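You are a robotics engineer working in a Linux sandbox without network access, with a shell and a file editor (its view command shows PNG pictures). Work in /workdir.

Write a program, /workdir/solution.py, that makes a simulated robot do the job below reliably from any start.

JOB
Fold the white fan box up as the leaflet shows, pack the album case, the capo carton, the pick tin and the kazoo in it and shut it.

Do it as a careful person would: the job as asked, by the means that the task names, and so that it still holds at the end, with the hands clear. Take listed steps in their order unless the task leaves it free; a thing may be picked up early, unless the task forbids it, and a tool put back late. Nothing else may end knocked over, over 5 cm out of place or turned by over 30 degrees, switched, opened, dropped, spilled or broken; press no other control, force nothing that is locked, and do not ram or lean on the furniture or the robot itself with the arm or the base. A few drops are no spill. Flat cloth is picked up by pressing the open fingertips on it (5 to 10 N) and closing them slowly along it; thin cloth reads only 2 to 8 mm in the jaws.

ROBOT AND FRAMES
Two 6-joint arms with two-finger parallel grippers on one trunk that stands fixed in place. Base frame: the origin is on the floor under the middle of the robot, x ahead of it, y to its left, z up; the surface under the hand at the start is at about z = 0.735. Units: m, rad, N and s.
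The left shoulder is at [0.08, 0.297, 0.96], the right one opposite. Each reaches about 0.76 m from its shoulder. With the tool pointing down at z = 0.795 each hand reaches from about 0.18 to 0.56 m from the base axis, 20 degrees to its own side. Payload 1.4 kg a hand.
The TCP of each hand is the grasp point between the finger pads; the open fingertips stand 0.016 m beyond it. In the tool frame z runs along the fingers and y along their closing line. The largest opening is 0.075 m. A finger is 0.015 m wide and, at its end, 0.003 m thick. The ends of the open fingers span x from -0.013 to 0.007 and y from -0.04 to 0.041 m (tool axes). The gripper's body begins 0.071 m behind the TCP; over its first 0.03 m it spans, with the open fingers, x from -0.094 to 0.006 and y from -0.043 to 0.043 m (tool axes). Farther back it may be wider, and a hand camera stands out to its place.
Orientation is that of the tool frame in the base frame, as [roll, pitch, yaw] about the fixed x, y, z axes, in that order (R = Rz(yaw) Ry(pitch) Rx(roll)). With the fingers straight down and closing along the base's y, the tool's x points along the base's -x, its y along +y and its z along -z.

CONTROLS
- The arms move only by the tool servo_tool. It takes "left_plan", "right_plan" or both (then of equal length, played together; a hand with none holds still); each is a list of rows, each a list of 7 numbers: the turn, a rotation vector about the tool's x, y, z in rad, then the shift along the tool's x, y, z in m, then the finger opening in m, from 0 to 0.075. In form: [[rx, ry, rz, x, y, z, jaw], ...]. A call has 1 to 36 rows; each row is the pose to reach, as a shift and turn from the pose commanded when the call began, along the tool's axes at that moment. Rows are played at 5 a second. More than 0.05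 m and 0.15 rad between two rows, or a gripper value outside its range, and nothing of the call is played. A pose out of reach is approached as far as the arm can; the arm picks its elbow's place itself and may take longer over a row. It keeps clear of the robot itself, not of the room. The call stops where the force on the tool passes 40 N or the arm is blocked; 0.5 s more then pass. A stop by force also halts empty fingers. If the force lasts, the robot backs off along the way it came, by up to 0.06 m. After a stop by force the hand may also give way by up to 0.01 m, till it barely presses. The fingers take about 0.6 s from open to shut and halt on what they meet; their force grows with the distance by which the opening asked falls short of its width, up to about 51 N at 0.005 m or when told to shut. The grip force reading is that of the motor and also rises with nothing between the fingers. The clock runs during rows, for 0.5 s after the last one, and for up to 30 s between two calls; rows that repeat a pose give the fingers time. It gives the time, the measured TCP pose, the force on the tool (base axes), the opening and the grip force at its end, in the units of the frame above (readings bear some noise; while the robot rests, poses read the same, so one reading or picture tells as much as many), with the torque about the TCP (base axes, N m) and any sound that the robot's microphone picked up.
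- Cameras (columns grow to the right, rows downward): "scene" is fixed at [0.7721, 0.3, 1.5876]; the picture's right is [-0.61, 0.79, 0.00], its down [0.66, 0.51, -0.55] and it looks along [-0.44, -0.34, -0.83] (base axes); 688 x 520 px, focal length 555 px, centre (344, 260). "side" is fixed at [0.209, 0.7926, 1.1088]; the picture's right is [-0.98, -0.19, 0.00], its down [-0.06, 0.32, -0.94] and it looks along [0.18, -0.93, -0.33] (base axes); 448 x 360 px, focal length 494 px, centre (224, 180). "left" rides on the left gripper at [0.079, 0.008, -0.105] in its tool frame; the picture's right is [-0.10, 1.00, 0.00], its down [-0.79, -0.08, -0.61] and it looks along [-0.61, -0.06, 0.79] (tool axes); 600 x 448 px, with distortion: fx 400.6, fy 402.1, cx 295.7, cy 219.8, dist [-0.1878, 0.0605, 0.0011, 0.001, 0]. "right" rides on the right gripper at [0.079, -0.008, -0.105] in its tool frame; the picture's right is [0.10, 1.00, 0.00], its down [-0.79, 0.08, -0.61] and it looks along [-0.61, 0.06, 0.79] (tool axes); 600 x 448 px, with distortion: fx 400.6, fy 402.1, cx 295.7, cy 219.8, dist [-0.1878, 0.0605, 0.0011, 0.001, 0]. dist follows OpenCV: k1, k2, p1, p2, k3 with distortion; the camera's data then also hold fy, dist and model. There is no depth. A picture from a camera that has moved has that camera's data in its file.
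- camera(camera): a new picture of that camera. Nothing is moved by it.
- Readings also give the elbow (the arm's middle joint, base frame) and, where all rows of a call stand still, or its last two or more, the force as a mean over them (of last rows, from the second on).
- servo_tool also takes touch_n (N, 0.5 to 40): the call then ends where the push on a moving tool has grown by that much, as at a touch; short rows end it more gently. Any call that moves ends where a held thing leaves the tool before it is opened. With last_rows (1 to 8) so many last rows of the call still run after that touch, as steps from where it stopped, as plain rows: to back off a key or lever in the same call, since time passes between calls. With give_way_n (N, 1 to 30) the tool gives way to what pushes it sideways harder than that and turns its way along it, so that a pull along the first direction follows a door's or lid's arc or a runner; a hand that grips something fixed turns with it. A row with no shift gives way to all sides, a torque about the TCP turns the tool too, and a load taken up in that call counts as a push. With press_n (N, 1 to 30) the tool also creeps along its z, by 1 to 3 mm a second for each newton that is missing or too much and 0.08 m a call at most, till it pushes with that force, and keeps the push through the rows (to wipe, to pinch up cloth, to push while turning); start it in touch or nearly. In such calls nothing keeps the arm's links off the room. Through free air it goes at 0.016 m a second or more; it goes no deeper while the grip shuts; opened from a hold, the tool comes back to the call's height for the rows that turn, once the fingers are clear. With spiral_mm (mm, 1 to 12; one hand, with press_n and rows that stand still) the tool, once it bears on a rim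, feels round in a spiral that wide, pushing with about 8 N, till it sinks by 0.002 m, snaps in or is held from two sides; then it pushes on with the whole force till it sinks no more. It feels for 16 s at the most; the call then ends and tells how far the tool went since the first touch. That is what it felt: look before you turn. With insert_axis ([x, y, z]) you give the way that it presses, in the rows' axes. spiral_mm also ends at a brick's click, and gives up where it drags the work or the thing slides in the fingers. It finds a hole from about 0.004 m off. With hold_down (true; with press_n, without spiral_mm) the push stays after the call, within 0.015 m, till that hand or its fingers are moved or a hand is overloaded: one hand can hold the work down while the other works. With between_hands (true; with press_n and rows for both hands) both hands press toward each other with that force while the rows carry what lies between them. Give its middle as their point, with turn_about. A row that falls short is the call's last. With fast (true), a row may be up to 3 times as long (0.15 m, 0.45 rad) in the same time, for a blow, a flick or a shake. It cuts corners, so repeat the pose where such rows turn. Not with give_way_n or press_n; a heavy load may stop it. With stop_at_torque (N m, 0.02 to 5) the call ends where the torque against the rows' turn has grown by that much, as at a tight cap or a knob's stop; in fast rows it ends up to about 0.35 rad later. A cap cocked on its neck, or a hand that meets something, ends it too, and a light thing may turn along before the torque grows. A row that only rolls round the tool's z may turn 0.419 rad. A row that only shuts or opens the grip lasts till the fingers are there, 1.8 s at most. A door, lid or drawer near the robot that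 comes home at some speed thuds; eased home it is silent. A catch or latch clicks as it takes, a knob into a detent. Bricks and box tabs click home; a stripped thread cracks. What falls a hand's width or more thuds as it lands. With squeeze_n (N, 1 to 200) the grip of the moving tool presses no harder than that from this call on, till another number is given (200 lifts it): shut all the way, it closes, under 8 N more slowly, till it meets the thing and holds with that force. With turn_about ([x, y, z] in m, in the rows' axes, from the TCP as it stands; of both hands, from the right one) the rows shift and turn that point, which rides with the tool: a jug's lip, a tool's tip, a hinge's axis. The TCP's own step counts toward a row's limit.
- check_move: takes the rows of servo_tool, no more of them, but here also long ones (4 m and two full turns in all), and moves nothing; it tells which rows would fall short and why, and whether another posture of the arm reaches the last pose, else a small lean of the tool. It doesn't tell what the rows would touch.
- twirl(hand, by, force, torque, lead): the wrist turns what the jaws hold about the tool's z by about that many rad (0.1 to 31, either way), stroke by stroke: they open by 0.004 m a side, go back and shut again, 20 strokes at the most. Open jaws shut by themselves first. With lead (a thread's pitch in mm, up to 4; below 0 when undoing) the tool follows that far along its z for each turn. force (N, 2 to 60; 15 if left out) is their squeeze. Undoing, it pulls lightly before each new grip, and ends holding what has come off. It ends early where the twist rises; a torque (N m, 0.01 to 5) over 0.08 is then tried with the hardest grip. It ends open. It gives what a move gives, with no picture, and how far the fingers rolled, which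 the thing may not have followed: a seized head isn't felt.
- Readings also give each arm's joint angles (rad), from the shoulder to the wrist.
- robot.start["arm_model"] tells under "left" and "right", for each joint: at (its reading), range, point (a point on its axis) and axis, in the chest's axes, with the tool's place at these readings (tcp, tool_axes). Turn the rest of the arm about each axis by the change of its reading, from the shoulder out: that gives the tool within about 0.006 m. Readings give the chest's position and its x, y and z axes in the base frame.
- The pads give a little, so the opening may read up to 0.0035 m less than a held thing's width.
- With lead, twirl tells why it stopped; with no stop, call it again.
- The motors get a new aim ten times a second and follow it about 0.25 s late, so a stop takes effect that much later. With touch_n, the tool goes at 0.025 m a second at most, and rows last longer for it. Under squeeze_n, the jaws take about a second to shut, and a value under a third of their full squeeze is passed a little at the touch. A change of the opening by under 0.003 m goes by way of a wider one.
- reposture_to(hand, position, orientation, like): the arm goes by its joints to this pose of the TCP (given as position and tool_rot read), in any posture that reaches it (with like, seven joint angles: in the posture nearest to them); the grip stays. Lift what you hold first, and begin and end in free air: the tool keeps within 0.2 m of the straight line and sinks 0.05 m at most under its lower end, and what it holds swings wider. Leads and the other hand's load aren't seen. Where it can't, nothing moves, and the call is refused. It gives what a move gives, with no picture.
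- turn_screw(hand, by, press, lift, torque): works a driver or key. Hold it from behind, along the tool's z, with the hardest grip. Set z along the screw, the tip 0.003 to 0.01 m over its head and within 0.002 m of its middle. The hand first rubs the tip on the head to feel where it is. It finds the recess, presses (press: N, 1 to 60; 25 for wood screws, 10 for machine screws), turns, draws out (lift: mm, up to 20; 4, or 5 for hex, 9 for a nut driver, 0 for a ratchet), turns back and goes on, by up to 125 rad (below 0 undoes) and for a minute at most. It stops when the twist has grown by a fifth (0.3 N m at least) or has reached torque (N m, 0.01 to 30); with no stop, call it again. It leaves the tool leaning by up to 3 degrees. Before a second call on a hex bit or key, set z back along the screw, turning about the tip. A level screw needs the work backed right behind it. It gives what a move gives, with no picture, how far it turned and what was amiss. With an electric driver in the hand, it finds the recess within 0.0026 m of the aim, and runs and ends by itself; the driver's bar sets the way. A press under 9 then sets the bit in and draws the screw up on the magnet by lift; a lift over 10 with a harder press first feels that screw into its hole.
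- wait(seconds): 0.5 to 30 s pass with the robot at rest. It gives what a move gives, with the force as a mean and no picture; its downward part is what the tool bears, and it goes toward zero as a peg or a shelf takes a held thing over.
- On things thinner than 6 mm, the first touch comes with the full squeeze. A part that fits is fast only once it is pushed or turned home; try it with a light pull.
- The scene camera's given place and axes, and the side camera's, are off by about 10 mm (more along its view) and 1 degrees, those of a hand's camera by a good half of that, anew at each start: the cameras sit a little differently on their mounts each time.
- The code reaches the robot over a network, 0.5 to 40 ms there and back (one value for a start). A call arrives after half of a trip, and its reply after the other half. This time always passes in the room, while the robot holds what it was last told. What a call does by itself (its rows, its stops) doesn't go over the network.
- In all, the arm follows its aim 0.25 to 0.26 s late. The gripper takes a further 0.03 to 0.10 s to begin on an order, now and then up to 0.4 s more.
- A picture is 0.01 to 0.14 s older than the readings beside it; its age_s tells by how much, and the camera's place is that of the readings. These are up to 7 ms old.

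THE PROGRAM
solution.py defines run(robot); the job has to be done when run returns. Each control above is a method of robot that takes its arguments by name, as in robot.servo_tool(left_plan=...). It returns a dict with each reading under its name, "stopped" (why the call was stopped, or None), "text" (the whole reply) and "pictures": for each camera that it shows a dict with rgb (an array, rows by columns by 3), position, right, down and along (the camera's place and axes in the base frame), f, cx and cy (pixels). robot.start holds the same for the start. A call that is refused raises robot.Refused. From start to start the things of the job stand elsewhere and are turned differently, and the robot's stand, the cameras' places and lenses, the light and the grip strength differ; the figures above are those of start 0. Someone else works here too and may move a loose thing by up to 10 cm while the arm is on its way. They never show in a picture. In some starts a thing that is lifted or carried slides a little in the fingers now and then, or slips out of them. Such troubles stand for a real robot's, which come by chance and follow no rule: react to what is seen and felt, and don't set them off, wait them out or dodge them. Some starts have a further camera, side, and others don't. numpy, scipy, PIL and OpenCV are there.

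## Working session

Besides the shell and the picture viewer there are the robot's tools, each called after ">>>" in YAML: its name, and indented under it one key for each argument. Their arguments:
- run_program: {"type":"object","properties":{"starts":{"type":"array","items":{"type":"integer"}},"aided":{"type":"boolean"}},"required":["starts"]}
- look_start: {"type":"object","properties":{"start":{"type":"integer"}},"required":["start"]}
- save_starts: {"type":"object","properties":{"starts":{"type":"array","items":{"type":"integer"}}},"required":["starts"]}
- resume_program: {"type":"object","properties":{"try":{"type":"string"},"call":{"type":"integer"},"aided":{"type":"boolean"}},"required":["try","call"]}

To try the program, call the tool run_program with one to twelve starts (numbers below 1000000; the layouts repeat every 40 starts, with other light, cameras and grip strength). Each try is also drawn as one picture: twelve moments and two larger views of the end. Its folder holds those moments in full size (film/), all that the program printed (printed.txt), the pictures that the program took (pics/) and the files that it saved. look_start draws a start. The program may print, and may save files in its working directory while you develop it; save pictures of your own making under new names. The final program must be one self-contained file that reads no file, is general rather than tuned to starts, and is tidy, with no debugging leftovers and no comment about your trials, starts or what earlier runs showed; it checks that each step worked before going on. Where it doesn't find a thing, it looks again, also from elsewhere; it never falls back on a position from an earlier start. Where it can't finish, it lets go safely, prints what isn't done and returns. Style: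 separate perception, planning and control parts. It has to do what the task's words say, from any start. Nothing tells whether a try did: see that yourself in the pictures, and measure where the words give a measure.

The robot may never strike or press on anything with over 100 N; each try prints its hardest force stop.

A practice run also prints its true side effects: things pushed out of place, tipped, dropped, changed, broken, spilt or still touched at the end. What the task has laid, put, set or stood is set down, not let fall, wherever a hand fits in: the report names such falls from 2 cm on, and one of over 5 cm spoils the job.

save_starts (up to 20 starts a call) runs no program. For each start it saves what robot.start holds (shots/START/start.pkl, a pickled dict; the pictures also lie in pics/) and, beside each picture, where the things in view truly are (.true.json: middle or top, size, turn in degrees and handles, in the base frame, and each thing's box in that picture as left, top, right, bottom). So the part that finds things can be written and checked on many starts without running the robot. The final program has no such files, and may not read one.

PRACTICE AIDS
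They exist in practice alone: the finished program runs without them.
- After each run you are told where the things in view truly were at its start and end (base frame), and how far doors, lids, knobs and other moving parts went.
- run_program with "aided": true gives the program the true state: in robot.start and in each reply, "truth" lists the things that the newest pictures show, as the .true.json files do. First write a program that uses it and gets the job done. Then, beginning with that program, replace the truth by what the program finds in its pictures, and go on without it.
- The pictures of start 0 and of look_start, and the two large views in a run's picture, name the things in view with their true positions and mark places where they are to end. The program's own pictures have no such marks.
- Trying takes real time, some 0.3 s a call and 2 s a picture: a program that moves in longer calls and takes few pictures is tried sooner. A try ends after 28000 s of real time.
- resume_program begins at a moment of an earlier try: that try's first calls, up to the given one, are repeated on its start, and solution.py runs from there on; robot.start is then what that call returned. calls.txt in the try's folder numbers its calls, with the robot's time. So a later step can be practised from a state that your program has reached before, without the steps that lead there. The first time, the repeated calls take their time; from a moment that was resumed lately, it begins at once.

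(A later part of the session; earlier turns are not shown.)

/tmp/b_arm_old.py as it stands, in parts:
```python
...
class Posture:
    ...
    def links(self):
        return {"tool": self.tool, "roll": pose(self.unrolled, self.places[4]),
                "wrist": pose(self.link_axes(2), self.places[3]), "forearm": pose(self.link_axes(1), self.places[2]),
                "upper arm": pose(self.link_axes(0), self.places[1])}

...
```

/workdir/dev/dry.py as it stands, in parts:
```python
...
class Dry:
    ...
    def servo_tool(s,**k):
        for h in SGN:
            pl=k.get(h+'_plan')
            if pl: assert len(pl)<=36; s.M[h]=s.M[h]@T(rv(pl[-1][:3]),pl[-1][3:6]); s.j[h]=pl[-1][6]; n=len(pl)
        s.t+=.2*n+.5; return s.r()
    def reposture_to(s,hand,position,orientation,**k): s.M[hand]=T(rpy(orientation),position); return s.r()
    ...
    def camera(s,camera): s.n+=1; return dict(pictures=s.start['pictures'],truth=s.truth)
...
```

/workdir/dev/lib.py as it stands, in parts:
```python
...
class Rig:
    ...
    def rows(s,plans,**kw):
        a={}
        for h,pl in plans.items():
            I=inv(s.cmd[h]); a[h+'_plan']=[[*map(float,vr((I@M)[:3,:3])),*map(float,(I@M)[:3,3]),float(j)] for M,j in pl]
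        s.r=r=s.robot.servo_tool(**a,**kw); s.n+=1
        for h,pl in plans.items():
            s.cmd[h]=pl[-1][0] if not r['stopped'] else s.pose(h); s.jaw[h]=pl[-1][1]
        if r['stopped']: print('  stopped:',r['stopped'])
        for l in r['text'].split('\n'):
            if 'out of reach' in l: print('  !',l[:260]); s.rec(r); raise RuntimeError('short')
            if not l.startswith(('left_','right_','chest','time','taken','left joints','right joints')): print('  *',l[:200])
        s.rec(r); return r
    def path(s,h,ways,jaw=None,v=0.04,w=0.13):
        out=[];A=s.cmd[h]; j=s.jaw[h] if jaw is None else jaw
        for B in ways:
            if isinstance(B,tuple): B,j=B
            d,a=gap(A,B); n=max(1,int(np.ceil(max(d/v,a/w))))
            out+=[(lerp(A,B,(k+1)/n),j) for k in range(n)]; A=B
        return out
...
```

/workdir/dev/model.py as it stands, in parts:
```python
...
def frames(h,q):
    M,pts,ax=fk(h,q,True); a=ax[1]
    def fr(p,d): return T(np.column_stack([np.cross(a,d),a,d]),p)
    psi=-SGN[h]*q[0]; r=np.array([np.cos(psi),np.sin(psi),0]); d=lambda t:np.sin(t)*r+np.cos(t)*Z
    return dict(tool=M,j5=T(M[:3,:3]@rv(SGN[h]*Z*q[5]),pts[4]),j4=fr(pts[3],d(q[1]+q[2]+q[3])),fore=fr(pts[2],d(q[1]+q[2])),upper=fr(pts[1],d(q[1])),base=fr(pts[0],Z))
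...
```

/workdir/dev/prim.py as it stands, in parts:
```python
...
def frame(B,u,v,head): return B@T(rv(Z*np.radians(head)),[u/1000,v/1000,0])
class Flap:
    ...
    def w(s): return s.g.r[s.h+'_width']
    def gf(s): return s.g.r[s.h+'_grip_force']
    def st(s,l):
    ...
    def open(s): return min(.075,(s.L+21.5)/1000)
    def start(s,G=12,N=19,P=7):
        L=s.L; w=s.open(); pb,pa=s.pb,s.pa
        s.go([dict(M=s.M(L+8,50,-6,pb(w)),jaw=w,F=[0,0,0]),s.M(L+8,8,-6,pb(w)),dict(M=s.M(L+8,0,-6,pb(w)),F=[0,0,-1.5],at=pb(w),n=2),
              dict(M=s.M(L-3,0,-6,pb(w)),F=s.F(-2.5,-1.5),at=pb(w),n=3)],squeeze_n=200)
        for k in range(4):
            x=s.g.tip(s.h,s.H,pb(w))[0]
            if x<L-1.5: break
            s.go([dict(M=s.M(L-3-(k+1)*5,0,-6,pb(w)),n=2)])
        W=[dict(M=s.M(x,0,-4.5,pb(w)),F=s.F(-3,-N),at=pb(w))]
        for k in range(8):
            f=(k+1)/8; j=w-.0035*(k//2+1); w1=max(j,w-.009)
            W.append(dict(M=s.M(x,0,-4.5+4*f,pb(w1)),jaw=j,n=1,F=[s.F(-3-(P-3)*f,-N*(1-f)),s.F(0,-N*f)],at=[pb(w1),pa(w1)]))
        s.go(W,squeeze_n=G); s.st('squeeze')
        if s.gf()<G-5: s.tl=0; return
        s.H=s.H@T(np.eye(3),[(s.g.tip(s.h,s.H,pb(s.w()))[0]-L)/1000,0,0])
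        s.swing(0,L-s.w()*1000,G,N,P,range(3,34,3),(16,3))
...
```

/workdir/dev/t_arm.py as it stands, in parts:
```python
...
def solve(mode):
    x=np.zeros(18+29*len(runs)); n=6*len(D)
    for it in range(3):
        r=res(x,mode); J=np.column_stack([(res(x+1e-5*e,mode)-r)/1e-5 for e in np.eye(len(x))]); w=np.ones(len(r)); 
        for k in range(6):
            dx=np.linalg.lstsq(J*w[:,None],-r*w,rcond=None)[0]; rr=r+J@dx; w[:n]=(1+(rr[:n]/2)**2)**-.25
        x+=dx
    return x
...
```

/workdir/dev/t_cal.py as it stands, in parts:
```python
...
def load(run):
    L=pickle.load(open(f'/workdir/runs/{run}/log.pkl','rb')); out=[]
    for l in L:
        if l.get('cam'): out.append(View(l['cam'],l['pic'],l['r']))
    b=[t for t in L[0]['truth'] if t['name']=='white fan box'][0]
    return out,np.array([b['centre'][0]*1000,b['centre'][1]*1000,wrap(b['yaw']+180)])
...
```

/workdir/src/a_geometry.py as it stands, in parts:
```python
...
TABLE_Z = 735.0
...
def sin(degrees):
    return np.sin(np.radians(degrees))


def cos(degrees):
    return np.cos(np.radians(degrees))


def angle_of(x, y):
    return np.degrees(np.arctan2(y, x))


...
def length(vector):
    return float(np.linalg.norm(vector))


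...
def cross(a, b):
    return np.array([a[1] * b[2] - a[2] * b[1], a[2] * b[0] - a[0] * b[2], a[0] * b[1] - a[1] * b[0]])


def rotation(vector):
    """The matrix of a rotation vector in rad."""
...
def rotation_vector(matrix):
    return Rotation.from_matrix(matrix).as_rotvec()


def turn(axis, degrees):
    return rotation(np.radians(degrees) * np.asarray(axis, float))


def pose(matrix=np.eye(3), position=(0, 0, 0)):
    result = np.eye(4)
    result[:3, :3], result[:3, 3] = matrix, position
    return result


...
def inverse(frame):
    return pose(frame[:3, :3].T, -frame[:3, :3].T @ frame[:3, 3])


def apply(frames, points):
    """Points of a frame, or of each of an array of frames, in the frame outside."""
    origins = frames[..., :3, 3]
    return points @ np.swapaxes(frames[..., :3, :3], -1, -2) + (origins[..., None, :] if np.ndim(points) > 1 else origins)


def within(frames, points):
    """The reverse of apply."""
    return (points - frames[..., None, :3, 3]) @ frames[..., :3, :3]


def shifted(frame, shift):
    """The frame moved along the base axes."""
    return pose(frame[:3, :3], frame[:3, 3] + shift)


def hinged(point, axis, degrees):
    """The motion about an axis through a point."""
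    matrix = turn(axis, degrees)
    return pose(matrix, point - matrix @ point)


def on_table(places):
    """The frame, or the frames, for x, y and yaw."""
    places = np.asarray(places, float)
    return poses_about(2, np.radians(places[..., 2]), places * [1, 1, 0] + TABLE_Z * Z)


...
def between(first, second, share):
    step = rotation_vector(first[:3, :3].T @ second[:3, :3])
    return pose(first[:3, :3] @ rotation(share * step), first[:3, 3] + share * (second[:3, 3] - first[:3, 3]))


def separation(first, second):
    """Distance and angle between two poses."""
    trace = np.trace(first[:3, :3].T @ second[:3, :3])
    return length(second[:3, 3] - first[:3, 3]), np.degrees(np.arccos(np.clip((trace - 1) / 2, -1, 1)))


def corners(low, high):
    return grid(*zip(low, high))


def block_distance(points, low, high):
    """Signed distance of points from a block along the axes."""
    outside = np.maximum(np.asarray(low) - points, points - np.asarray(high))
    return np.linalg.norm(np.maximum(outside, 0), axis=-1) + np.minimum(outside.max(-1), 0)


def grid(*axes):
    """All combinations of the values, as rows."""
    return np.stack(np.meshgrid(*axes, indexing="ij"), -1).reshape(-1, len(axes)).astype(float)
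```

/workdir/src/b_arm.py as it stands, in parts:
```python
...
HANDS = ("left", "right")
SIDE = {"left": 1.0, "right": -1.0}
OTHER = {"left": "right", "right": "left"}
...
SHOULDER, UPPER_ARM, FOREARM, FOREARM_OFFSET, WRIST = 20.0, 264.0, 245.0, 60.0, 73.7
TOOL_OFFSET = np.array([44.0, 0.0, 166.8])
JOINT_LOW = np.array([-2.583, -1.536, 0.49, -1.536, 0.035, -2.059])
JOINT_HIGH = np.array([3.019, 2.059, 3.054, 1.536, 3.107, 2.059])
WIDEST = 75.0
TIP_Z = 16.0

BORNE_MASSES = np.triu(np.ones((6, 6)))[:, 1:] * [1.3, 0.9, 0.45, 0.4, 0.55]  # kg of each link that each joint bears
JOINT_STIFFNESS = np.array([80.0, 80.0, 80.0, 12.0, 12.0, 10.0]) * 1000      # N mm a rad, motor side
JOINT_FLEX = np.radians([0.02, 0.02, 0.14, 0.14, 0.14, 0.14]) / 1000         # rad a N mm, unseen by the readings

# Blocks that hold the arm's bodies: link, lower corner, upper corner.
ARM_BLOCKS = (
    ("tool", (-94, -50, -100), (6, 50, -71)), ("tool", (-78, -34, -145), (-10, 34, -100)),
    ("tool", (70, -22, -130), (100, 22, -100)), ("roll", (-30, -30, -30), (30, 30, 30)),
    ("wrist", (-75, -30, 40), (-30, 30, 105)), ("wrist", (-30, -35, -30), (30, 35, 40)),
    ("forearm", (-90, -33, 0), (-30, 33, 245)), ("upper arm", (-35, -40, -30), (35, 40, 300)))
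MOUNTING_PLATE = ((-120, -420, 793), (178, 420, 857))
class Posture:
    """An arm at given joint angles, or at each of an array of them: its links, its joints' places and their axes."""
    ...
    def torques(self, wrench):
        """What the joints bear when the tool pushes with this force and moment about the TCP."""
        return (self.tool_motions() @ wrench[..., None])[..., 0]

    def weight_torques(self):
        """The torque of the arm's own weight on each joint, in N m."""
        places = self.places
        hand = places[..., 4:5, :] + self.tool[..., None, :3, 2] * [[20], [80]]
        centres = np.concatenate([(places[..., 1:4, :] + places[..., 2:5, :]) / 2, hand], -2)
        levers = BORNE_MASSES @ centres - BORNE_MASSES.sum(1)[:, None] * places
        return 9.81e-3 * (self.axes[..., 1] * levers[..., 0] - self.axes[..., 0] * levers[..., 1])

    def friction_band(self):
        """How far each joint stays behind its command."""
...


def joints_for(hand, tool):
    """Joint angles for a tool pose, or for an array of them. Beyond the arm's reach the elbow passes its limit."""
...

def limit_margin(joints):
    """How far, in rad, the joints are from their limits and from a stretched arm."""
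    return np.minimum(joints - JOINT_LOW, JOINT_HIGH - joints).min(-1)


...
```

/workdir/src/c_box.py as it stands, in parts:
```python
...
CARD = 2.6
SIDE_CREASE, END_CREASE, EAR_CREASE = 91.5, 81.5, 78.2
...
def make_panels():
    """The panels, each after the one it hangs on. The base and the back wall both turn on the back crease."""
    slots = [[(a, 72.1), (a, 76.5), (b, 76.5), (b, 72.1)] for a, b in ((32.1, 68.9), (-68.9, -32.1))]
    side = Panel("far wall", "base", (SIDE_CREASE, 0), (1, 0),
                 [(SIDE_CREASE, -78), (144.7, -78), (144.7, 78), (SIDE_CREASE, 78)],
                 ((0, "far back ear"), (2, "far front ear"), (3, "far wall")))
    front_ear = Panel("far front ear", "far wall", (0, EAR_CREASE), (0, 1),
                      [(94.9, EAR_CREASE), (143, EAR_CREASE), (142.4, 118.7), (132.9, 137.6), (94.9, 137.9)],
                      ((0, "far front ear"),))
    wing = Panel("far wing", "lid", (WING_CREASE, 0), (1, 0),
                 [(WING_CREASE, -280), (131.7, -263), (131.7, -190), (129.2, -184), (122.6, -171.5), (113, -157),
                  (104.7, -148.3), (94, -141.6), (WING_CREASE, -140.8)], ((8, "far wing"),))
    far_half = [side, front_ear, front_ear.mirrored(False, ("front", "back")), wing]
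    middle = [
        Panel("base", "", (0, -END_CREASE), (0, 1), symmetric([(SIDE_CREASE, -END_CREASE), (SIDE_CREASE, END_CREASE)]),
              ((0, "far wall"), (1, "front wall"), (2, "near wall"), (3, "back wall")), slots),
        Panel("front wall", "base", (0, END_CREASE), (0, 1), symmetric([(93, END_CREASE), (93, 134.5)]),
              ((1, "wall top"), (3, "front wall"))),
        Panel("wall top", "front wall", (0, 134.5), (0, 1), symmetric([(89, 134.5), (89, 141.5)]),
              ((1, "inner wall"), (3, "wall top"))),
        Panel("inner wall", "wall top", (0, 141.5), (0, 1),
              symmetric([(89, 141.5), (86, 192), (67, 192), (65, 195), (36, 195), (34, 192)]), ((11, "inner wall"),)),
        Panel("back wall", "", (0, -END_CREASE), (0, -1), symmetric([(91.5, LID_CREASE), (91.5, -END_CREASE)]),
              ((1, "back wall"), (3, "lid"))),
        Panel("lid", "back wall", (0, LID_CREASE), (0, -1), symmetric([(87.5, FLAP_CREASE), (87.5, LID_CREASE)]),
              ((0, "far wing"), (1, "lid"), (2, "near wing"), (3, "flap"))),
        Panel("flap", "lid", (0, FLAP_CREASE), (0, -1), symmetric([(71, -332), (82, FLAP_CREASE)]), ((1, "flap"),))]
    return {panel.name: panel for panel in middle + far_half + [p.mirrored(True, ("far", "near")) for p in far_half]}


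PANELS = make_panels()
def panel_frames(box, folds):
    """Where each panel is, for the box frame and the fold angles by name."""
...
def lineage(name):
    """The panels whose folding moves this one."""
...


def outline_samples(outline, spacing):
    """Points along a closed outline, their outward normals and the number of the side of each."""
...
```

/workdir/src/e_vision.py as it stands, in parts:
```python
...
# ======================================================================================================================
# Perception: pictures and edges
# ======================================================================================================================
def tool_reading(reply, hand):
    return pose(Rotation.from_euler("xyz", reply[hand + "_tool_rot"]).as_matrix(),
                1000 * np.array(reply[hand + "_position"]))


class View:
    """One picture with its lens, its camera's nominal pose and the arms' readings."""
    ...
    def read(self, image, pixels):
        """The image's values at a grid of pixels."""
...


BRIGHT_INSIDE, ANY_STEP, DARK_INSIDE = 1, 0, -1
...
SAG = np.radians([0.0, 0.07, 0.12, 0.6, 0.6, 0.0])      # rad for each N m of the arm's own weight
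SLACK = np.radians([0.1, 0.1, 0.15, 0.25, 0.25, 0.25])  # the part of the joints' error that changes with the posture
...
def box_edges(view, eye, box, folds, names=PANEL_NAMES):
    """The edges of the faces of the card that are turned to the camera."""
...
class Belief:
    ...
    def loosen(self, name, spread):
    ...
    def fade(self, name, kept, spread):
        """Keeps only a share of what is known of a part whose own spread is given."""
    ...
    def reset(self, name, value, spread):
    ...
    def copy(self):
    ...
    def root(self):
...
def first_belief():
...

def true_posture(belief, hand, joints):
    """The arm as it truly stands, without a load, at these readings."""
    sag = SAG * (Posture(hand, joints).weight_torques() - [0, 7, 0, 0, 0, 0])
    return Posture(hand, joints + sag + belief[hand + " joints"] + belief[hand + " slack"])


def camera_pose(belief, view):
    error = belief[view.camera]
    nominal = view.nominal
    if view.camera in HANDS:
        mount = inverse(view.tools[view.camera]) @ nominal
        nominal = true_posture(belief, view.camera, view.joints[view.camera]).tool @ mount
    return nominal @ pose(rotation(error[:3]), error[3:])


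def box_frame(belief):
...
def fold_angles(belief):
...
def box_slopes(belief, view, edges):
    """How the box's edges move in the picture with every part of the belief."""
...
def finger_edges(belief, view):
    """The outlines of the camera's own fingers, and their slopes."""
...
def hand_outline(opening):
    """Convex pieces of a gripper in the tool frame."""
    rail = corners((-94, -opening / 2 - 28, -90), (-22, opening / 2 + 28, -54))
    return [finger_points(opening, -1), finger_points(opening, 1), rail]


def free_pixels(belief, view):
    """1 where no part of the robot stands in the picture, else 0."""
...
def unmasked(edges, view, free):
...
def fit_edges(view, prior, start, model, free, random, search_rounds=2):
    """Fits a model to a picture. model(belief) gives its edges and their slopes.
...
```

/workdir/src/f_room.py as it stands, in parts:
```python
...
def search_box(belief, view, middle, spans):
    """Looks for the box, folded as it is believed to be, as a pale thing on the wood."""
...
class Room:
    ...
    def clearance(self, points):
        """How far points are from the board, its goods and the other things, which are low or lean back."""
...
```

```bash
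cd /workdir; cat > src/g_tracker.py <<'E'
from f_room import *
# ======================================================================================================================
# Perception: keeping track of the box
# ======================================================================================================================

GOOD_FIT = 0.45


class Tracker:
    """Holds what is believed about the box, the arms and the cameras, and corrects it by pictures."""

    def __init__(self):
        self.belief = first_belief()
        self.random = np.random.default_rng(0)
        self.last_joints = {hand: np.zeros(6) for hand in HANDS}

    @property
    def box(self):
        return box_frame(self.belief)

    @property
    def folds(self):
        return fold_angles(self.belief)

    def expect(self, folds):
        """Takes note of angles and their spreads, by name, that folds should have now."""
        for name, (angle, spread) in folds.items():
            self.belief.reset(name, angle, spread)

    def unsettle(self, shift=3.0, turn_by=1.0, folds=1.0):
        """Takes note that the box was touched."""
        self.belief.loosen("box", [shift, shift, turn_by])
        for name, angle in self.folds.items():
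            if abs(angle) > 5:
                self.belief.loosen(name, folds)

    def note_posture(self, view):
        if view.camera in HANDS:
            joints = view.joints[view.camera]
            kept = np.exp(-(length(joints - self.last_joints[view.camera]) / 0.7) ** 2)
            self.belief.fade(view.camera + " slack", min(kept, 0.95), SLACK)
            self.last_joints[view.camera] = joints

    def fit_box(self, prior, view):
        """The belief after one picture, the log odds that the picture supports it, and the share of matched edges."""
        free = free_pixels(prior, view)

        def model(belief):
            edges = unmasked(box_edges(view, camera_pose(belief, view), box_frame(belief), fold_angles(belief)), view, free)
            return edges, box_slopes(belief, view, edges)

        belief, edges, matched = fit_edges(view, prior, prior, model, free, self.random)
        odds = 2 * edges.weights @ (matched - np.where(edges.kinds == ANY_STEP, 0.2, 0.35))
        surprise = length(np.linalg.solve(prior.root(), belief.mean - prior.mean)) ** 2 / 2
        return belief, odds - surprise, edges.weights @ matched / (edges.weights.sum() + 3)

    def correct(self, views, doubts=()):
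        """Corrects the belief by pictures of one moment. Doubts are other states of the folds that may be the case.

        Returns whether a picture showed the box where it was expected.
        """
        for view in views:
            self.note_posture(view)
        results = []
        for doubt in ({}, *doubts):
            belief, total, found = self.belief.copy(), -2.0 * bool(doubt), False
            for name, (angle, spread) in doubt.items():
                belief.reset(name, angle, spread)
            for view in views:
                fitted, odds, share = self.fit_box(belief, view)
                if share > GOOD_FIT and odds > 0:
                    belief, total, found = fitted, total + odds, True
            results.append((found, total, belief))
        found, _, belief = max(results, key=lambda result: result[:2])
        if found:
            self.belief = belief
        return found

    def search(self, view, spans, doubts=()):
        """Looks for the box within spans in x, y and yaw around where it was."""
        before = self.belief.copy()
        place, contrast = search_box(self.belief, view, self.belief["box"].copy(), spans)
        self.belief.reset("box", place, [12, 12, 3])
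        if contrast > 0.2 and self.correct([view], doubts):
            return True
        self.belief = before
        return False

    def fit_fingers(self, view):
        """Corrects the mount of a hand's camera by the outlines of the open fingers."""
        belief, edges, matched = fit_edges(view, self.belief, self.belief, lambda state: finger_edges(state, view),
                                           None, self.random)
        if edges.weights @ matched > GOOD_FIT * edges.weights.sum():
            self.belief = belief
E
cat > src/h_ways.py <<'E'
from c_box import *
from b_arm import *
# ======================================================================================================================
# Planning: paths of a hand
# ======================================================================================================================

DOWN = np.diag([-1.0, 1.0, -1.0])
SHUT = 2.0


@dataclass
class Way:
    """A point of a hand's path. What is left out stays as it was at the point before."""
    tool: np.ndarray = None
    pushes: list = None       # pairs of a force and the point of the tool that exerts it
    jaw: float = None
    rows: int = 0             # 0: as many as the stride needs
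    stride: float = 30.0
    gliding: bool = False     # the opening changes row by row, not at once

    def wrench(self, tool):
        """Force and moment about the TCP."""
        return sum((np.r_[force, cross(tool[:3, :3] @ point, force)] for force, point in self.pushes), np.zeros(6))


def turned_wrench(frames, wrenches):
    axes = np.swapaxes(frames[..., :3, :3], -1, -2)
    return np.concatenate([wrenches[..., :3] @ axes, wrenches[..., 3:] @ axes], -1)


def path_rows(ways, tool, wrench, jaw):
    """The pose, wrench and opening of each row of a path that begins in the given state."""
    rows = []
    for way in ways:
        next_tool = tool if way.tool is None else way.tool
        next_wrench = wrench if way.pushes is None else way.wrench(next_tool)
        next_jaw = jaw if way.jaw is None else way.jaw
        distance, angle = separation(tool, next_tool)
        count = way.rows or int(np.ceil(max(distance / way.stride, angle / 6, length((next_wrench - wrench)[:3]) / 4, 1)))
        for share in np.arange(1, count + 1) / count:
            rows.append((between(tool, next_tool, share), wrench + share * (next_wrench - wrench),
                         jaw + share * (next_jaw - jaw) if way.gliding else next_jaw))
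        tool, wrench, jaw = next_tool, next_wrench, next_jaw
    return rows


def path_points(ways):
    """The poses, wrenches and openings at the points of a path, as arrays."""
    rows = path_rows([replace(way, rows=1) for way in ways], ways[0].tool, np.zeros(6), SHUT)
    return [np.array(values) for values in zip(*rows)]


def pointing(yaw=0.0, lean_x=0.0, lean_y=0.0):
    """Tool axes with the fingers down but leaning toward x and y. At yaw 0 the camera is on the side of -x."""
    return rotation(np.radians([lean_y, -lean_x, 0])) @ turn(Z, yaw) @ DOWN


def placed(axes, contact, point):
    """The tool pose with these axes whose contact point lies at the point."""
    return pose(axes, np.asarray(point, float) - axes @ contact)


def raised(way, height, **options):
    return Way(shifted(way.tool, height * Z), **options)


@dataclass
class Stance:
    """A hand that works in the upright x-z plane of a frame, with its closing line in that plane.

    facing is the side, along the frame's y, to which the fingers widen; the camera is on the other one.
    lean points the fingers toward that side, out of the plane; a tilt points them toward x, within it.
    """
    hand: str
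    frame: np.ndarray
    facing: int
    lean: float = 0.0

    def tip(self, offset=0.0):
        """The point of the fingertips that comes down first, this far from their middle toward x."""
        return np.array([np.interp(self.lean, [-3, 3], [-8, 6]), -self.facing * offset, TIP_Z])

    def way(self, x, z, tilt, contact, force=None, **options):
        axes = turn(Y, -tilt) @ turn(Z, 90 * self.facing) @ DOWN @ turn(Y, -self.lean)
        if force is not None:
            options["pushes"] = [self.push(*force, contact)]
        return Way(self.frame @ placed(axes, contact, (x, 0, z)), **options)

    def push(self, x, z, contact):
        return self.frame[:3, :3] @ [x, 0, z], contact

    def locate(self, tool, contact):
        """x and z of a point of the tool."""
        return apply(inverse(self.frame) @ tool, contact)[::2]


def crease_frame(name, along, folds):
    """The frame on a panel's crease, with x into the unfolded panel, in the box frame. along is its u or v."""
    panel = PANELS[name]
    origin = np.where(np.equal(panel.outward, 0), along, panel.crease)
    parent = panel_frames(np.eye(4), folds).get(panel.parent, np.eye(4))
    return parent @ pose(turn(Z, angle_of(*panel.outward)), (*origin, 0))


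def lengthwise(hand, u, lean):
    """A stance whose x is the box's v, with the camera toward the near side."""
    return Stance(hand, pose(turn(Z, 90), (u, 0, 0)), -1, lean)


def polar(radius, degrees):
    return radius * np.array([cos(degrees), sin(degrees)])
E
cat > src/k_control.py <<'E'
from g_tracker import *
from h_ways import *
# ======================================================================================================================
# Control
# ======================================================================================================================

ROWS_A_CALL = 36
FULL_SQUEEZE = 200


class Interrupted(Exception):
    """A move ended before its last row."""


@dataclass
class ArmState:
    command: np.ndarray        # the pose last sent to the arm
    joints: np.ndarray         # the readings that it is meant to give
    jaw: float
    heading: np.ndarray = field(default_factory=lambda: np.zeros(6))   # for each joint, the way it last went
    wrench: np.ndarray = field(default_factory=lambda: np.zeros(6))
    in_step: bool = True       # whether the command is known


class Rig:
    """Moves the soft arms to true poses: it allows for their errors, their friction and the loads that they bear."""

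    def __init__(self, robot, tracker):
        self.robot, self.tracker = robot, tracker
        self.readings = robot.start
        self.heard = ""
        self.arms = {hand: self.resting(hand, in_step=False) for hand in HANDS}

    def resting(self, hand, in_step=True):
        tool = tool_reading(self.readings, hand)
        return ArmState(tool, joints_for(hand, tool), min(self.width(hand), WIDEST), in_step=in_step)

    def width(self, hand):
        return 1000 * self.readings[hand + "_width"]

    def grip_force(self, hand):
        return self.readings[hand + "_grip_force"]

    def aimed(self, hand):
        return true_posture(self.tracker.belief, hand, self.arms[hand].joints)

    def measured(self, hand):
        """The true pose of the tool, by the readings and the load."""
        posture = true_posture(self.tracker.belief, hand, joints_for(hand, tool_reading(self.readings, hand)))
        return Posture(hand, posture.joints - JOINT_FLEX * posture.torques(self.arms[hand].wrench)).tool

    def view(self, camera):
        return View(camera, self.robot.camera(camera=camera)["pictures"][camera], self.readings)

    def take(self, reply):
        self.readings = reply
        self.heard += "".join(line for line in reply["text"].splitlines() if "heard" in line)

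    def wait(self, seconds):
        self.take(self.robot.wait(seconds=seconds))

    def regain(self, hand):
        """Makes the arm's command known again, and unloads it."""
        self.take(self.robot.reposture_to(hand=hand, position=list(self.readings[hand + "_position"]),
                                          orientation=list(self.readings[hand + "_tool_rot"])))
        self.arms[hand].in_step = True

    def commands(self, hand, frame, ways):
        """The command, the opening and the largest joint step for each row of a path in a frame."""
        arm = self.arms[hand]
        if not arm.in_step:
            arm = self.arms[hand] = self.resting(hand)
            self.regain(hand)
        back = inverse(frame)
        rows = path_rows(ways, back @ self.aimed(hand).tool, turned_wrench(back, arm.wrench), arm.jaw)
        commands = []
        for tool, wrench, jaw in rows:
            posture = Posture(hand, joints_for(hand, frame @ tool))
            joints = readings_for(self.tracker.belief, posture)
            arm.heading = np.clip(arm.heading + (joints - arm.joints) / np.radians(0.15), -1, 1)
            arm.joints, arm.wrench, arm.jaw = joints, turned_wrench(frame, wrench), jaw
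            lead = posture.friction_band() * arm.heading + posture.torques(arm.wrench) * JOINT_GIVE
            commands.append((joints + lead, jaw, 0.06 if length(wrench[:3]) > 7 else 0.13))
        return commands

    def move(self, paths, frame=np.eye(4), squeeze=None):
        """Plays paths, given by hand in a frame, together."""
        commands = {hand: self.commands(hand, frame, ways) for hand, ways in paths.items()}
        last = {hand: self.arms[hand].command for hand in paths}
        rows = []
        for number in range(max(map(len, commands.values()))):
            goals, count = {}, 1
            for hand, steps in commands.items():
                joints, jaw, largest = steps[min(number, len(steps) - 1)]
                goals[hand] = Posture(hand, joints).tool, jaw
                distance, angle = separation(last[hand], goals[hand][0])
                turned = np.abs(joints - joints_for(hand, last[hand])) * [1, 1, 1, 0.7, 0.7, 0.5]
                count = max(count, int(np.ceil(max(distance / 48, angle / 8.3, turned.max() / largest))))
            rows += [{hand: (between(last[hand], tool, share), jaw) for hand, (tool, jaw) in goals.items()}
                     for share in np.arange(1, count + 1) / count]
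            last = {hand: tool for hand, (tool, _) in goals.items()}
        for start in range(0, len(rows), ROWS_A_CALL):
            self.play(rows[start:start + ROWS_A_CALL], squeeze)

    def play(self, rows, squeeze):
        options = {} if squeeze is None else {"squeeze_n": squeeze}
        for hand in rows[0]:
            steps = [(inverse(self.arms[hand].command) @ row[hand][0], row[hand][1]) for row in rows]
            options[hand + "_plan"] = [[*rotation_vector(step[:3, :3]).tolist(), *(step[:3, 3] / 1000).tolist(),
                                        float(np.clip(jaw, 0, WIDEST)) / 1000] for step, jaw in steps]
            self.arms[hand].command = rows[-1][hand][0]
        self.take(self.robot.servo_tool(**options))
        fell_short = "out of reach" in self.readings["text"]
        if self.readings["stopped"] or fell_short:
            for hand in rows[0]:
                self.arms[hand] = self.resting(hand, in_step=not fell_short)
            raise Interrupted(self.readings["stopped"] or "a pose was out of reach")
E
python - <<'E'
p='/workdir/src/e_vision.py'; s=open(p).read()
a=s.index('def true_posture'); b=s.index('def camera_pose')
s=s[:a]+'''def joint_errors(belief, posture):
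    """How far the joints truly stand from their readings, without a load."""
    sag = SAG * (posture.weight_torques() - [0, 7, 0, 0, 0, 0])
    return sag + belief[posture.hand + " joints"] + belief[posture.hand + " slack"]


def true_posture(belief, hand, readings):
    return Posture(hand, readings + joint_errors(belief, Posture(hand, readings)))


def readings_for(belief, posture):
    """The reverse of true_posture."""
    rough = Posture(posture.hand, posture.joints - joint_errors(belief, posture))
    return posture.joints - joint_errors(belief, rough)


'''+s[b:]
open(p,'w').write(s)
p='/workdir/src/b_arm.py'; s=open(p).read()
s=s.replace('''JOINT_STIFFNESS = np.array([80.0, 80.0, 80.0, 12.0, 12.0, 10.0]) * 1000      # N mm a rad, motor side
JOINT_FLEX = np.radians([0.02, 0.02, 0.14, 0.14, 0.14, 0.14]) / 1000         # rad a N mm, unseen by the readings
''','''JOINT_FLEX = np.radians([0.02, 0.02, 0.14, 0.14, 0.14, 0.14]) / 1000      # rad for each N mm that the readings miss
JOINT_GIVE = JOINT_FLEX + 1e-3 / np.array([80, 80, 80, 12, 12, 10])       # rad for each N mm in all
''')
open(p,'w').write(s)
E
grep -v '^import\|^sys\|^from' runs/059_start2/solution.py; sed -n 1,12p runs/059_start2/calls.txt; ls runs/059_start2 runs/059_start2/pics | head -40; grep -h "left the tool\|heard" runs/*/printed.txt | sort | uniq -c | cut -c1-200
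```

```text
for h in SGN: lib.CAL0[h]=(np.zeros(6),np.zeros(6))
@guarded
def run(robot,G):
    g=Rig2(robot); G.append(g); B=g.box(); rng=np.random.default_rng(1)
    P=lambda x,y,z,R:T(R,[x,y,z])
    park={'left':P(.27,.38,1.0,ori(0)),'right':P(.27,-.40,1.0,ori(0))}
    def J(h,M,**k):
        a,b=ik(h,g.des[h])[0],ik(h,M)[0]; n=int(np.abs(a-b).max()/.11)+1
        return [dict(M=fk(h,a+(b-a)*(i+1)/n),n=1,**k) for i in range(n)]
    g.move(left=J('left',park['left']),right=J('right',park['right'])); g.cam('scene')
    if 'side' in robot.start['pictures']: g.cam('side')
    def view(h,tgt,R,z,jaw):
        a=R@np.array([-.61,0,.79]); c=R@np.array([.079,0,-.105]); t=(B@np.r_[np.array(tgt)/1000,0,1])[:3]
        cam=t+a*(z+c[2])/a[2]; M=T(R,cam-c); M[0,3]=np.clip(M[0,3],.30,.42); M[1,3]=max(M[1,3],0) if h=='left' else M[1,3]; q,m=ik(h,M)
        if m<.05 or coll.plate(h,q)[0]<.035: print('skip',h,tgt,round(m,2)); return
        g.move(**{h:J(h,M,jaw=jaw)+[dict(n=2)]}); g.cam(h)
    for tgt,R,z,j in(((40,0),ori(0),.2,.075),((60,60),ori(45),.13,.075),((0,60),ori(90),.17,.04),((0,-60),ori(90,20,0),.1,0.002),((30,-220),ori(60,20,-90),.12,.075),((30,-200),ori(0,15,0),.18,.02),((0,-260),ori(-45),.14,.075),((-40,-120),ori(-70,15,-90),.1,.05),((60,-20),ori(-20,25,60),.11,0.002),((20,0),ori(20,30,90),.16,.075)): view('right',tgt,R,z,j)
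    g.move(right=J('right',park['right']))
    for tgt,R,z,j in(((20,120),ori(-45),.2,.075),((0,60),ori(-90,15,-70),.16,.075),((40,120),ori(0,30,-90),.12,.04),((30,60),ori(-20,40,-75),.1,.002),((0,130),ori(-110),.11,.075),((40,100),ori(-60,20,-20),.14,.02),((40,150),ori(0,20,-90),.2,.075)): view('left',tgt,R,z,j)
1 0.8 s reposture_to
2 1.5 s reposture_to
3 4.2 s servo_tool
4 4.2 s camera
5 4.2 s camera
6 6.8 s servo_tool
7 6.8 s camera
8 9.4 s servo_tool
9 9.4 s camera
10 12.1 s servo_tool
11 12.1 s camera
12 14.7 s servo_tool
runs/059_start2:
calls.txt
film
film.png
log.pkl
pics
printed.txt
solution.py

runs/059_start2/pics:
000_left.json
000_left.png
000_right.json
000_right.png
000_scene.json
000_scene.png
000_side.json
000_side.png
004_scene.json
004_scene.png
005_side.json
005_side.png
007_right.json
007_right.png
010_right.json
010_right.png
012_right.json
012_right.png
015_right.json
015_right.png
017_right.json
017_right.png
020_right.json
020_right.png
022_right.json
022_right.png
025_right.json
025_right.png
027_right.json
027_right.png
      1   * heard: click, click
      1   stopped: stopped in row 12 (right hand): the held thing left the tool; the commanded pose is now the measured one
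```

```bash
cd /workdir; python - <<'E'
p='/workdir/src/b_arm.py'; s=open(p).read()
s=s.replace('JOINT_LOW = np.array([-2.583, -1.536, 0.49,','JOINT_LOW = np.array([-2.583, -1.536, 0.035,')
a=s.index('def limit_margin')
s=s[:a]+'''def reach_margin(joints):
    """About how many mm the tool can go on before a joint comes to its limit or the arm is stretched."""
    bend = joints[..., 2] - np.arctan2(FOREARM_OFFSET, FOREARM)
    limits = np.minimum(joints - JOINT_LOW, JOINT_HIGH - joints).min(-1)
    return np.minimum(200 * (limits - 0.03), np.where(bend > 0, 64 * bend ** 2, 129 * bend) - 4)


def finger_points(opening, sign, heights=FINGER_SECTIONS[:, 0]):
    """Corners of one finger, a blade that widens from its tip, in the tool frame."""
    backs, thicknesses = (np.interp(-heights, -FINGER_SECTIONS[:, 0], FINGER_SECTIONS[:, k]) for k in (1, 2))
    return np.array([(x, sign * (opening / 2 + y), z) for z, back, thickness in zip(heights, backs, thicknesses)
                     for x in (6, back) for y in (0, thickness)], float)


def hand_blocks(opening):
    """Blocks that hold a gripper from the roots of its fingers on, in the tool frame."""
    roots = ((-94, -opening / 2 - 27, -90), (-22, opening / 2 + 27, -54))
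    return [roots] + [(low, high) for link, low, high in ARM_BLOCKS if link == "tool"]


def block_points(low, high, spacing):
    """Points on the edges of a block."""
    points = grid(*(np.linspace(a, b, 2 + int((b - a) / spacing)) for a, b in zip(low, high)))
    return points[(np.isclose(points, low) | np.isclose(points, high)).sum(1) > 1]


BLOCK_POINTS = [block_points(low, high, 40) for _, low, high in ARM_BLOCKS]


def arm_distance(first, second):
    """The gap between two arms, for a pair of postures or for each of an array of pairs."""
    gaps = []
    for one, other in ((first, second), (second, first)):
        cloud = np.concatenate([apply(one.links[block[0]], points) for block, points in zip(ARM_BLOCKS, BLOCK_POINTS)], -2)
        gaps += [block_distance(within(other.links[link], cloud), low, high).min(-1) for link, low, high in ARM_BLOCKS]
    return np.min(gaps, 0)


def plate_distance(posture):
    """The gap between a hand with its wrist and the plate that the arms stand on."""
    return np.min([block_distance(apply(posture.links[link], corners(low, high)), *MOUNTING_PLATE).min(-1)
                   for link, low, high in ARM_BLOCKS[:6]], 0)
'''
s=s.replace('TIP_Z = 16.0\n','''TIP_Z = 16.0
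FINGER_SECTIONS = np.array([(16, -8, 3), (-11, -27, 7.6), (-37, -48, 19), (-55, -85, 24)])   # z, least x, thickness
''')
open(p,'w').write(s)
p='/workdir/src/e_vision.py'; s=open(p).read()
s=s.replace('''    rail = corners((-94, -opening / 2 - 28, -90), (-22, opening / 2 + 28, -54))
    return [finger_points(opening, -1), finger_points(opening, 1), rail]''','''    return [finger_points(opening, -1), finger_points(opening, 1), corners(*hand_blocks(opening)[0])]''')
open(p,'w').write(s)
p='/workdir/src/c_box.py'; s=open(p).read()
s+='''

def card_points(folds, left_out=()):
    """Points on the edges of the panels, in the box frame, but for those that turn with the ones left out."""
    return np.vstack([apply(frame, RIMS[name]) for name, frame in panel_frames(np.eye(4), folds).items()
                      if not set(left_out) & set(lineage(name))])


RIMS = {name: np.vstack([outline_samples(panel.outline, 20)[0], np.pad(panel.outline, ((0, 0), (0, 1)))])
        for name, panel in PANELS.items()}
'''
open(p,'w').write(s)
E
cat > src/i_styles.py <<'E'
from h_ways import *
# ======================================================================================================================
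# Planning: the parts that a hand can play. Their paths are in the box frame.
# ======================================================================================================================


class Part:
    """One hand's share in a step, done in one style. The lower its cost, the better the style."""
    hand = ""
    cost = 0.0
    works = ()       # the panels that it moves
    footing = ()     # points that need the table under them

    def hover(self):
        """Where the hand waits and looks before it begins."""
        raise NotImplementedError

    def preview(self):
        """The ways that stand for its whole path."""
        raise NotImplementedError


class StancePart(Part):
    def __init__(self, stance, cost=0.0):
        self.stance, self.hand, self.cost = stance, stance.hand, cost
        self.way, self.tip, self.push = stance.way, stance.tip, stance.push


PANEL_REACH = {"far wall": 53.5, "near wall": 53.5, "far wing": 44.9, "near wing": 44.9, "flap": 44.2}


class Folder(StancePart):
    """Folds a panel with one hand: the inner finger presses beside the crease, the outer one works on the panel."""

    def __init__(self, name, stance, cost=0.0):
        super().__init__(stance, cost)
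        self.name, self.works, self.reach = name, (name,), PANEL_REACH[name]
        self.opening = min(WIDEST, self.reach + 21.5)
        self.footing = [apply(stance.frame, (-12, 0, 0))]

    def moved(self, shift):
        """The same for a crease that was felt to lie farther out."""
        return type(self)(self.name, replace(self.stance, frame=self.stance.frame @ pose(position=shift * X)))

    def inner(self, opening):
        return self.tip(-opening / 2)

    def outer(self, opening):
        return self.tip(opening / 2)

    def hover(self):
        return self.way(-11, 75, 0, self.inner(self.opening), jaw=self.opening, pushes=[])

    def take_raised_edge(self, angle, press, pull):
        wide, opening = self.inner(self.opening), self.reach * cos(angle) + 5
        return [self.way(-11, 8, -1, wide, stride=22), self.way(-11, 2, -1, wide, (0, -press)),
                self.way(-5, 2, -1, self.inner(opening), (-pull, -press), jaw=20, rows=7)]


class Lifter(Folder):
    """Lifts a panel a little by the friction of its edge on the outer finger."""
    PRESS, PULL, SQUEEZE = 19, 7, 12

    def touch_edge(self):
        outer = self.outer(self.opening)
        return [self.way(self.reach + 8, 8, -6, outer, stride=22), self.way(self.reach + 8, 0, -6, outer, (0, -1.5), rows=2),
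                self.way(self.reach - 3, 0, -6, outer, (-2.5, -1.5), rows=3)]

    def nudge_edge(self, by):
        return [self.way(self.reach - 3 - by, 0, -6, self.outer(self.opening), rows=2)]

    def take_flat_edge(self, x):
        """Shifts the weight from the outer finger, which stands at x, to the inner one while the jaws close."""
        ways = [self.way(x, 0, -4.5, self.outer(self.opening), (-3, -self.PRESS))]
        for number in range(8):
            share, jaw = (number + 1) / 8, self.opening - 3.5 * (number // 2 + 1)
            width = max(jaw, self.opening - 9)
            pushes = [self.push(-3 - (self.PULL - 3) * share, -self.PRESS * (1 - share), self.outer(width)),
                      self.push(0, -self.PRESS * share, self.inner(width))]
            ways.append(self.way(x, 0, 4 * share - 4.5, self.outer(width), pushes=pushes, jaw=jaw, rows=1))
        return ways

    def swing(self, angle, inner_x, squeeze, loads, gains):
        """Tilts the hand about the inner fingertip, so that the outer pad carries the edge up by the gains.

        loads are the press and the pull on the box at the beginning and at the end.
        """
        height, ways = self.reach * sin(angle), []
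        for gain, (press, pull) in zip(gains, np.linspace(*loads, len(gains) + 1)[1:]):
            now = angle + gain
            edge = polar(self.reach, now) - [inner_x, 0]
            width = np.sqrt(edge @ edge - height ** 2)
            tilt = angle_of(*edge) - angle_of(width, height)
            normal = squeeze + (pull * cos(tilt) + press * sin(tilt)) / 2
            friction = (230 / self.reach * min(1, gain / 8) - normal * sin(now - tilt)) / cos(now - tilt)
            on_edge = polar(-normal, tilt) + polar(friction, tilt + 90)
            pushes = [self.push(*(-on_edge - [pull, press]), self.inner(width)),
                      self.push(*on_edge, self.outer(width) - height * Z)]
            ways.append(self.way(inner_x, 2, tilt - 1, self.inner(width), pushes=pushes, jaw=20, rows=1))
        return ways

    def first_swing(self, width):
        return self.swing(0, self.reach - width, self.SQUEEZE, ((self.PRESS, self.PULL), (16, 3)), range(3, 34, 3))

    @staticmethod
    def loads(angle):
        """Squeeze, press and pull for a panel that is up by this angle already."""
        return [np.interp(angle, (5, 20), values) for values in ((11, 8), (17, 12), (5, 1))]

    def further_swing(self, angle):
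        squeeze, press, pull = self.loads(angle)
        return self.swing(angle, -4, squeeze, ((press, pull), (12, 1)), range(4, 45, 4))

    def let_go(self):
        return [self.way(-10, 6, 22, self.inner(self.opening), jaw=self.opening, pushes=[], rows=4), self.hover()]

    def preview(self):
        return [self.hover(), self.take_flat_edge(self.reach)[0], self.first_swing(self.reach + 13)[-1],
                self.further_swing(12)[-1]]


class Bender(Folder):
    """Stands a raised panel up, pinches it at its crease and bends it over."""

    def stand_up(self, angle):
        return [self.way(-2, 2, 15, self.inner(self.reach * cos(angle) + 2), (0, -11), rows=4)]

    def pinch(self):
        return [self.way(-2, 3, 18, self.tip(), (0, -7), jaw=0, rows=8)]

    def pinched(self, tilt, **options):
        return self.way(*(polar(6, 90 + tilt) + [0, 1.2]), tilt, self.tip(), **options)

    def bend(self):
        pushes = [self.push(4, 0, self.tip()), self.push(-4, -4, self.tip() - 40 * Z)]
        return [self.pinched(30, force=(0, -4)), self.pinched(47 if "wall" in self.name else 30, pushes=pushes, rows=4)]

    def let_go(self):
        return [self.pinched(-5, force=(0, -1)), Way(jaw=30, rows=3), self.way(10, 80, -5, self.tip(), pushes=[])]

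    def preview(self):
        return [self.hover(), self.take_raised_edge(35, 11, 1)[-1], replace(self.bend()[-1], jaw=3), self.let_go()[0]]


class Overfolder(Folder):
    """Presses a standing panel almost flat on its neighbour, so that it springs back to upright."""
    PRESS, STAND, RADIUS = 20, -45, 27

    def hover(self):
        return self.way(self.STAND, 70, 0, self.inner(WIDEST), jaw=WIDEST, pushes=[])

    def close_in(self):
        return [self.way(self.STAND, 10, 0, self.inner(WIDEST), stride=20),
                self.way(self.STAND, 2, 0, self.inner(WIDEST), (0, -self.PRESS)),
                self.way(self.STAND, 2, 2, self.inner(2 - self.STAND), (0, -self.PRESS), jaw=25, rows=7)]

    def fold_over(self, inner_x):
        ways = []
        for angle in (90, 105, 120, 135, 148, 158):
            span = polar(self.RADIUS, angle) + [1.5 * sin(angle) - inner_x, 0]
            width, on_panel = length(span), polar(230 / self.RADIUS * min(1, (angle - 60) / 50), angle + 90)
            pushes = [self.push(*(-on_panel - [0, self.PRESS]), self.inner(width)), self.push(*on_panel, self.outer(width))]
            ways.append(self.way(inner_x, 2, angle_of(*span), self.inner(width), pushes=pushes, jaw=width,
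                                 rows=6 if angle == 90 else 3, gliding=True))
        return ways

    def let_go(self):
        wide = self.inner(WIDEST)
        return [self.way(self.STAND, 4, 25, wide, jaw=WIDEST, pushes=[], rows=6, gliding=True),
                self.way(self.STAND, 6, 5, wide), self.hover()]

    def preview(self):
        return [self.hover(), self.close_in()[1], *self.fold_over(self.STAND)[1::2]]


def lowest_tip(axes):
    """The point of the shut fingertips that comes down first."""
    points = grid((-8, 6), (-4, 4), [TIP_Z])
    weights = np.exp(-points @ axes[2] + TIP_Z * axes[2, 2])
    return weights @ points / weights.sum()


class Presser(Part):
    """Holds the box down with the shut fingertips."""

    def __init__(self, hand, spot, axes, force, cost=0.0):
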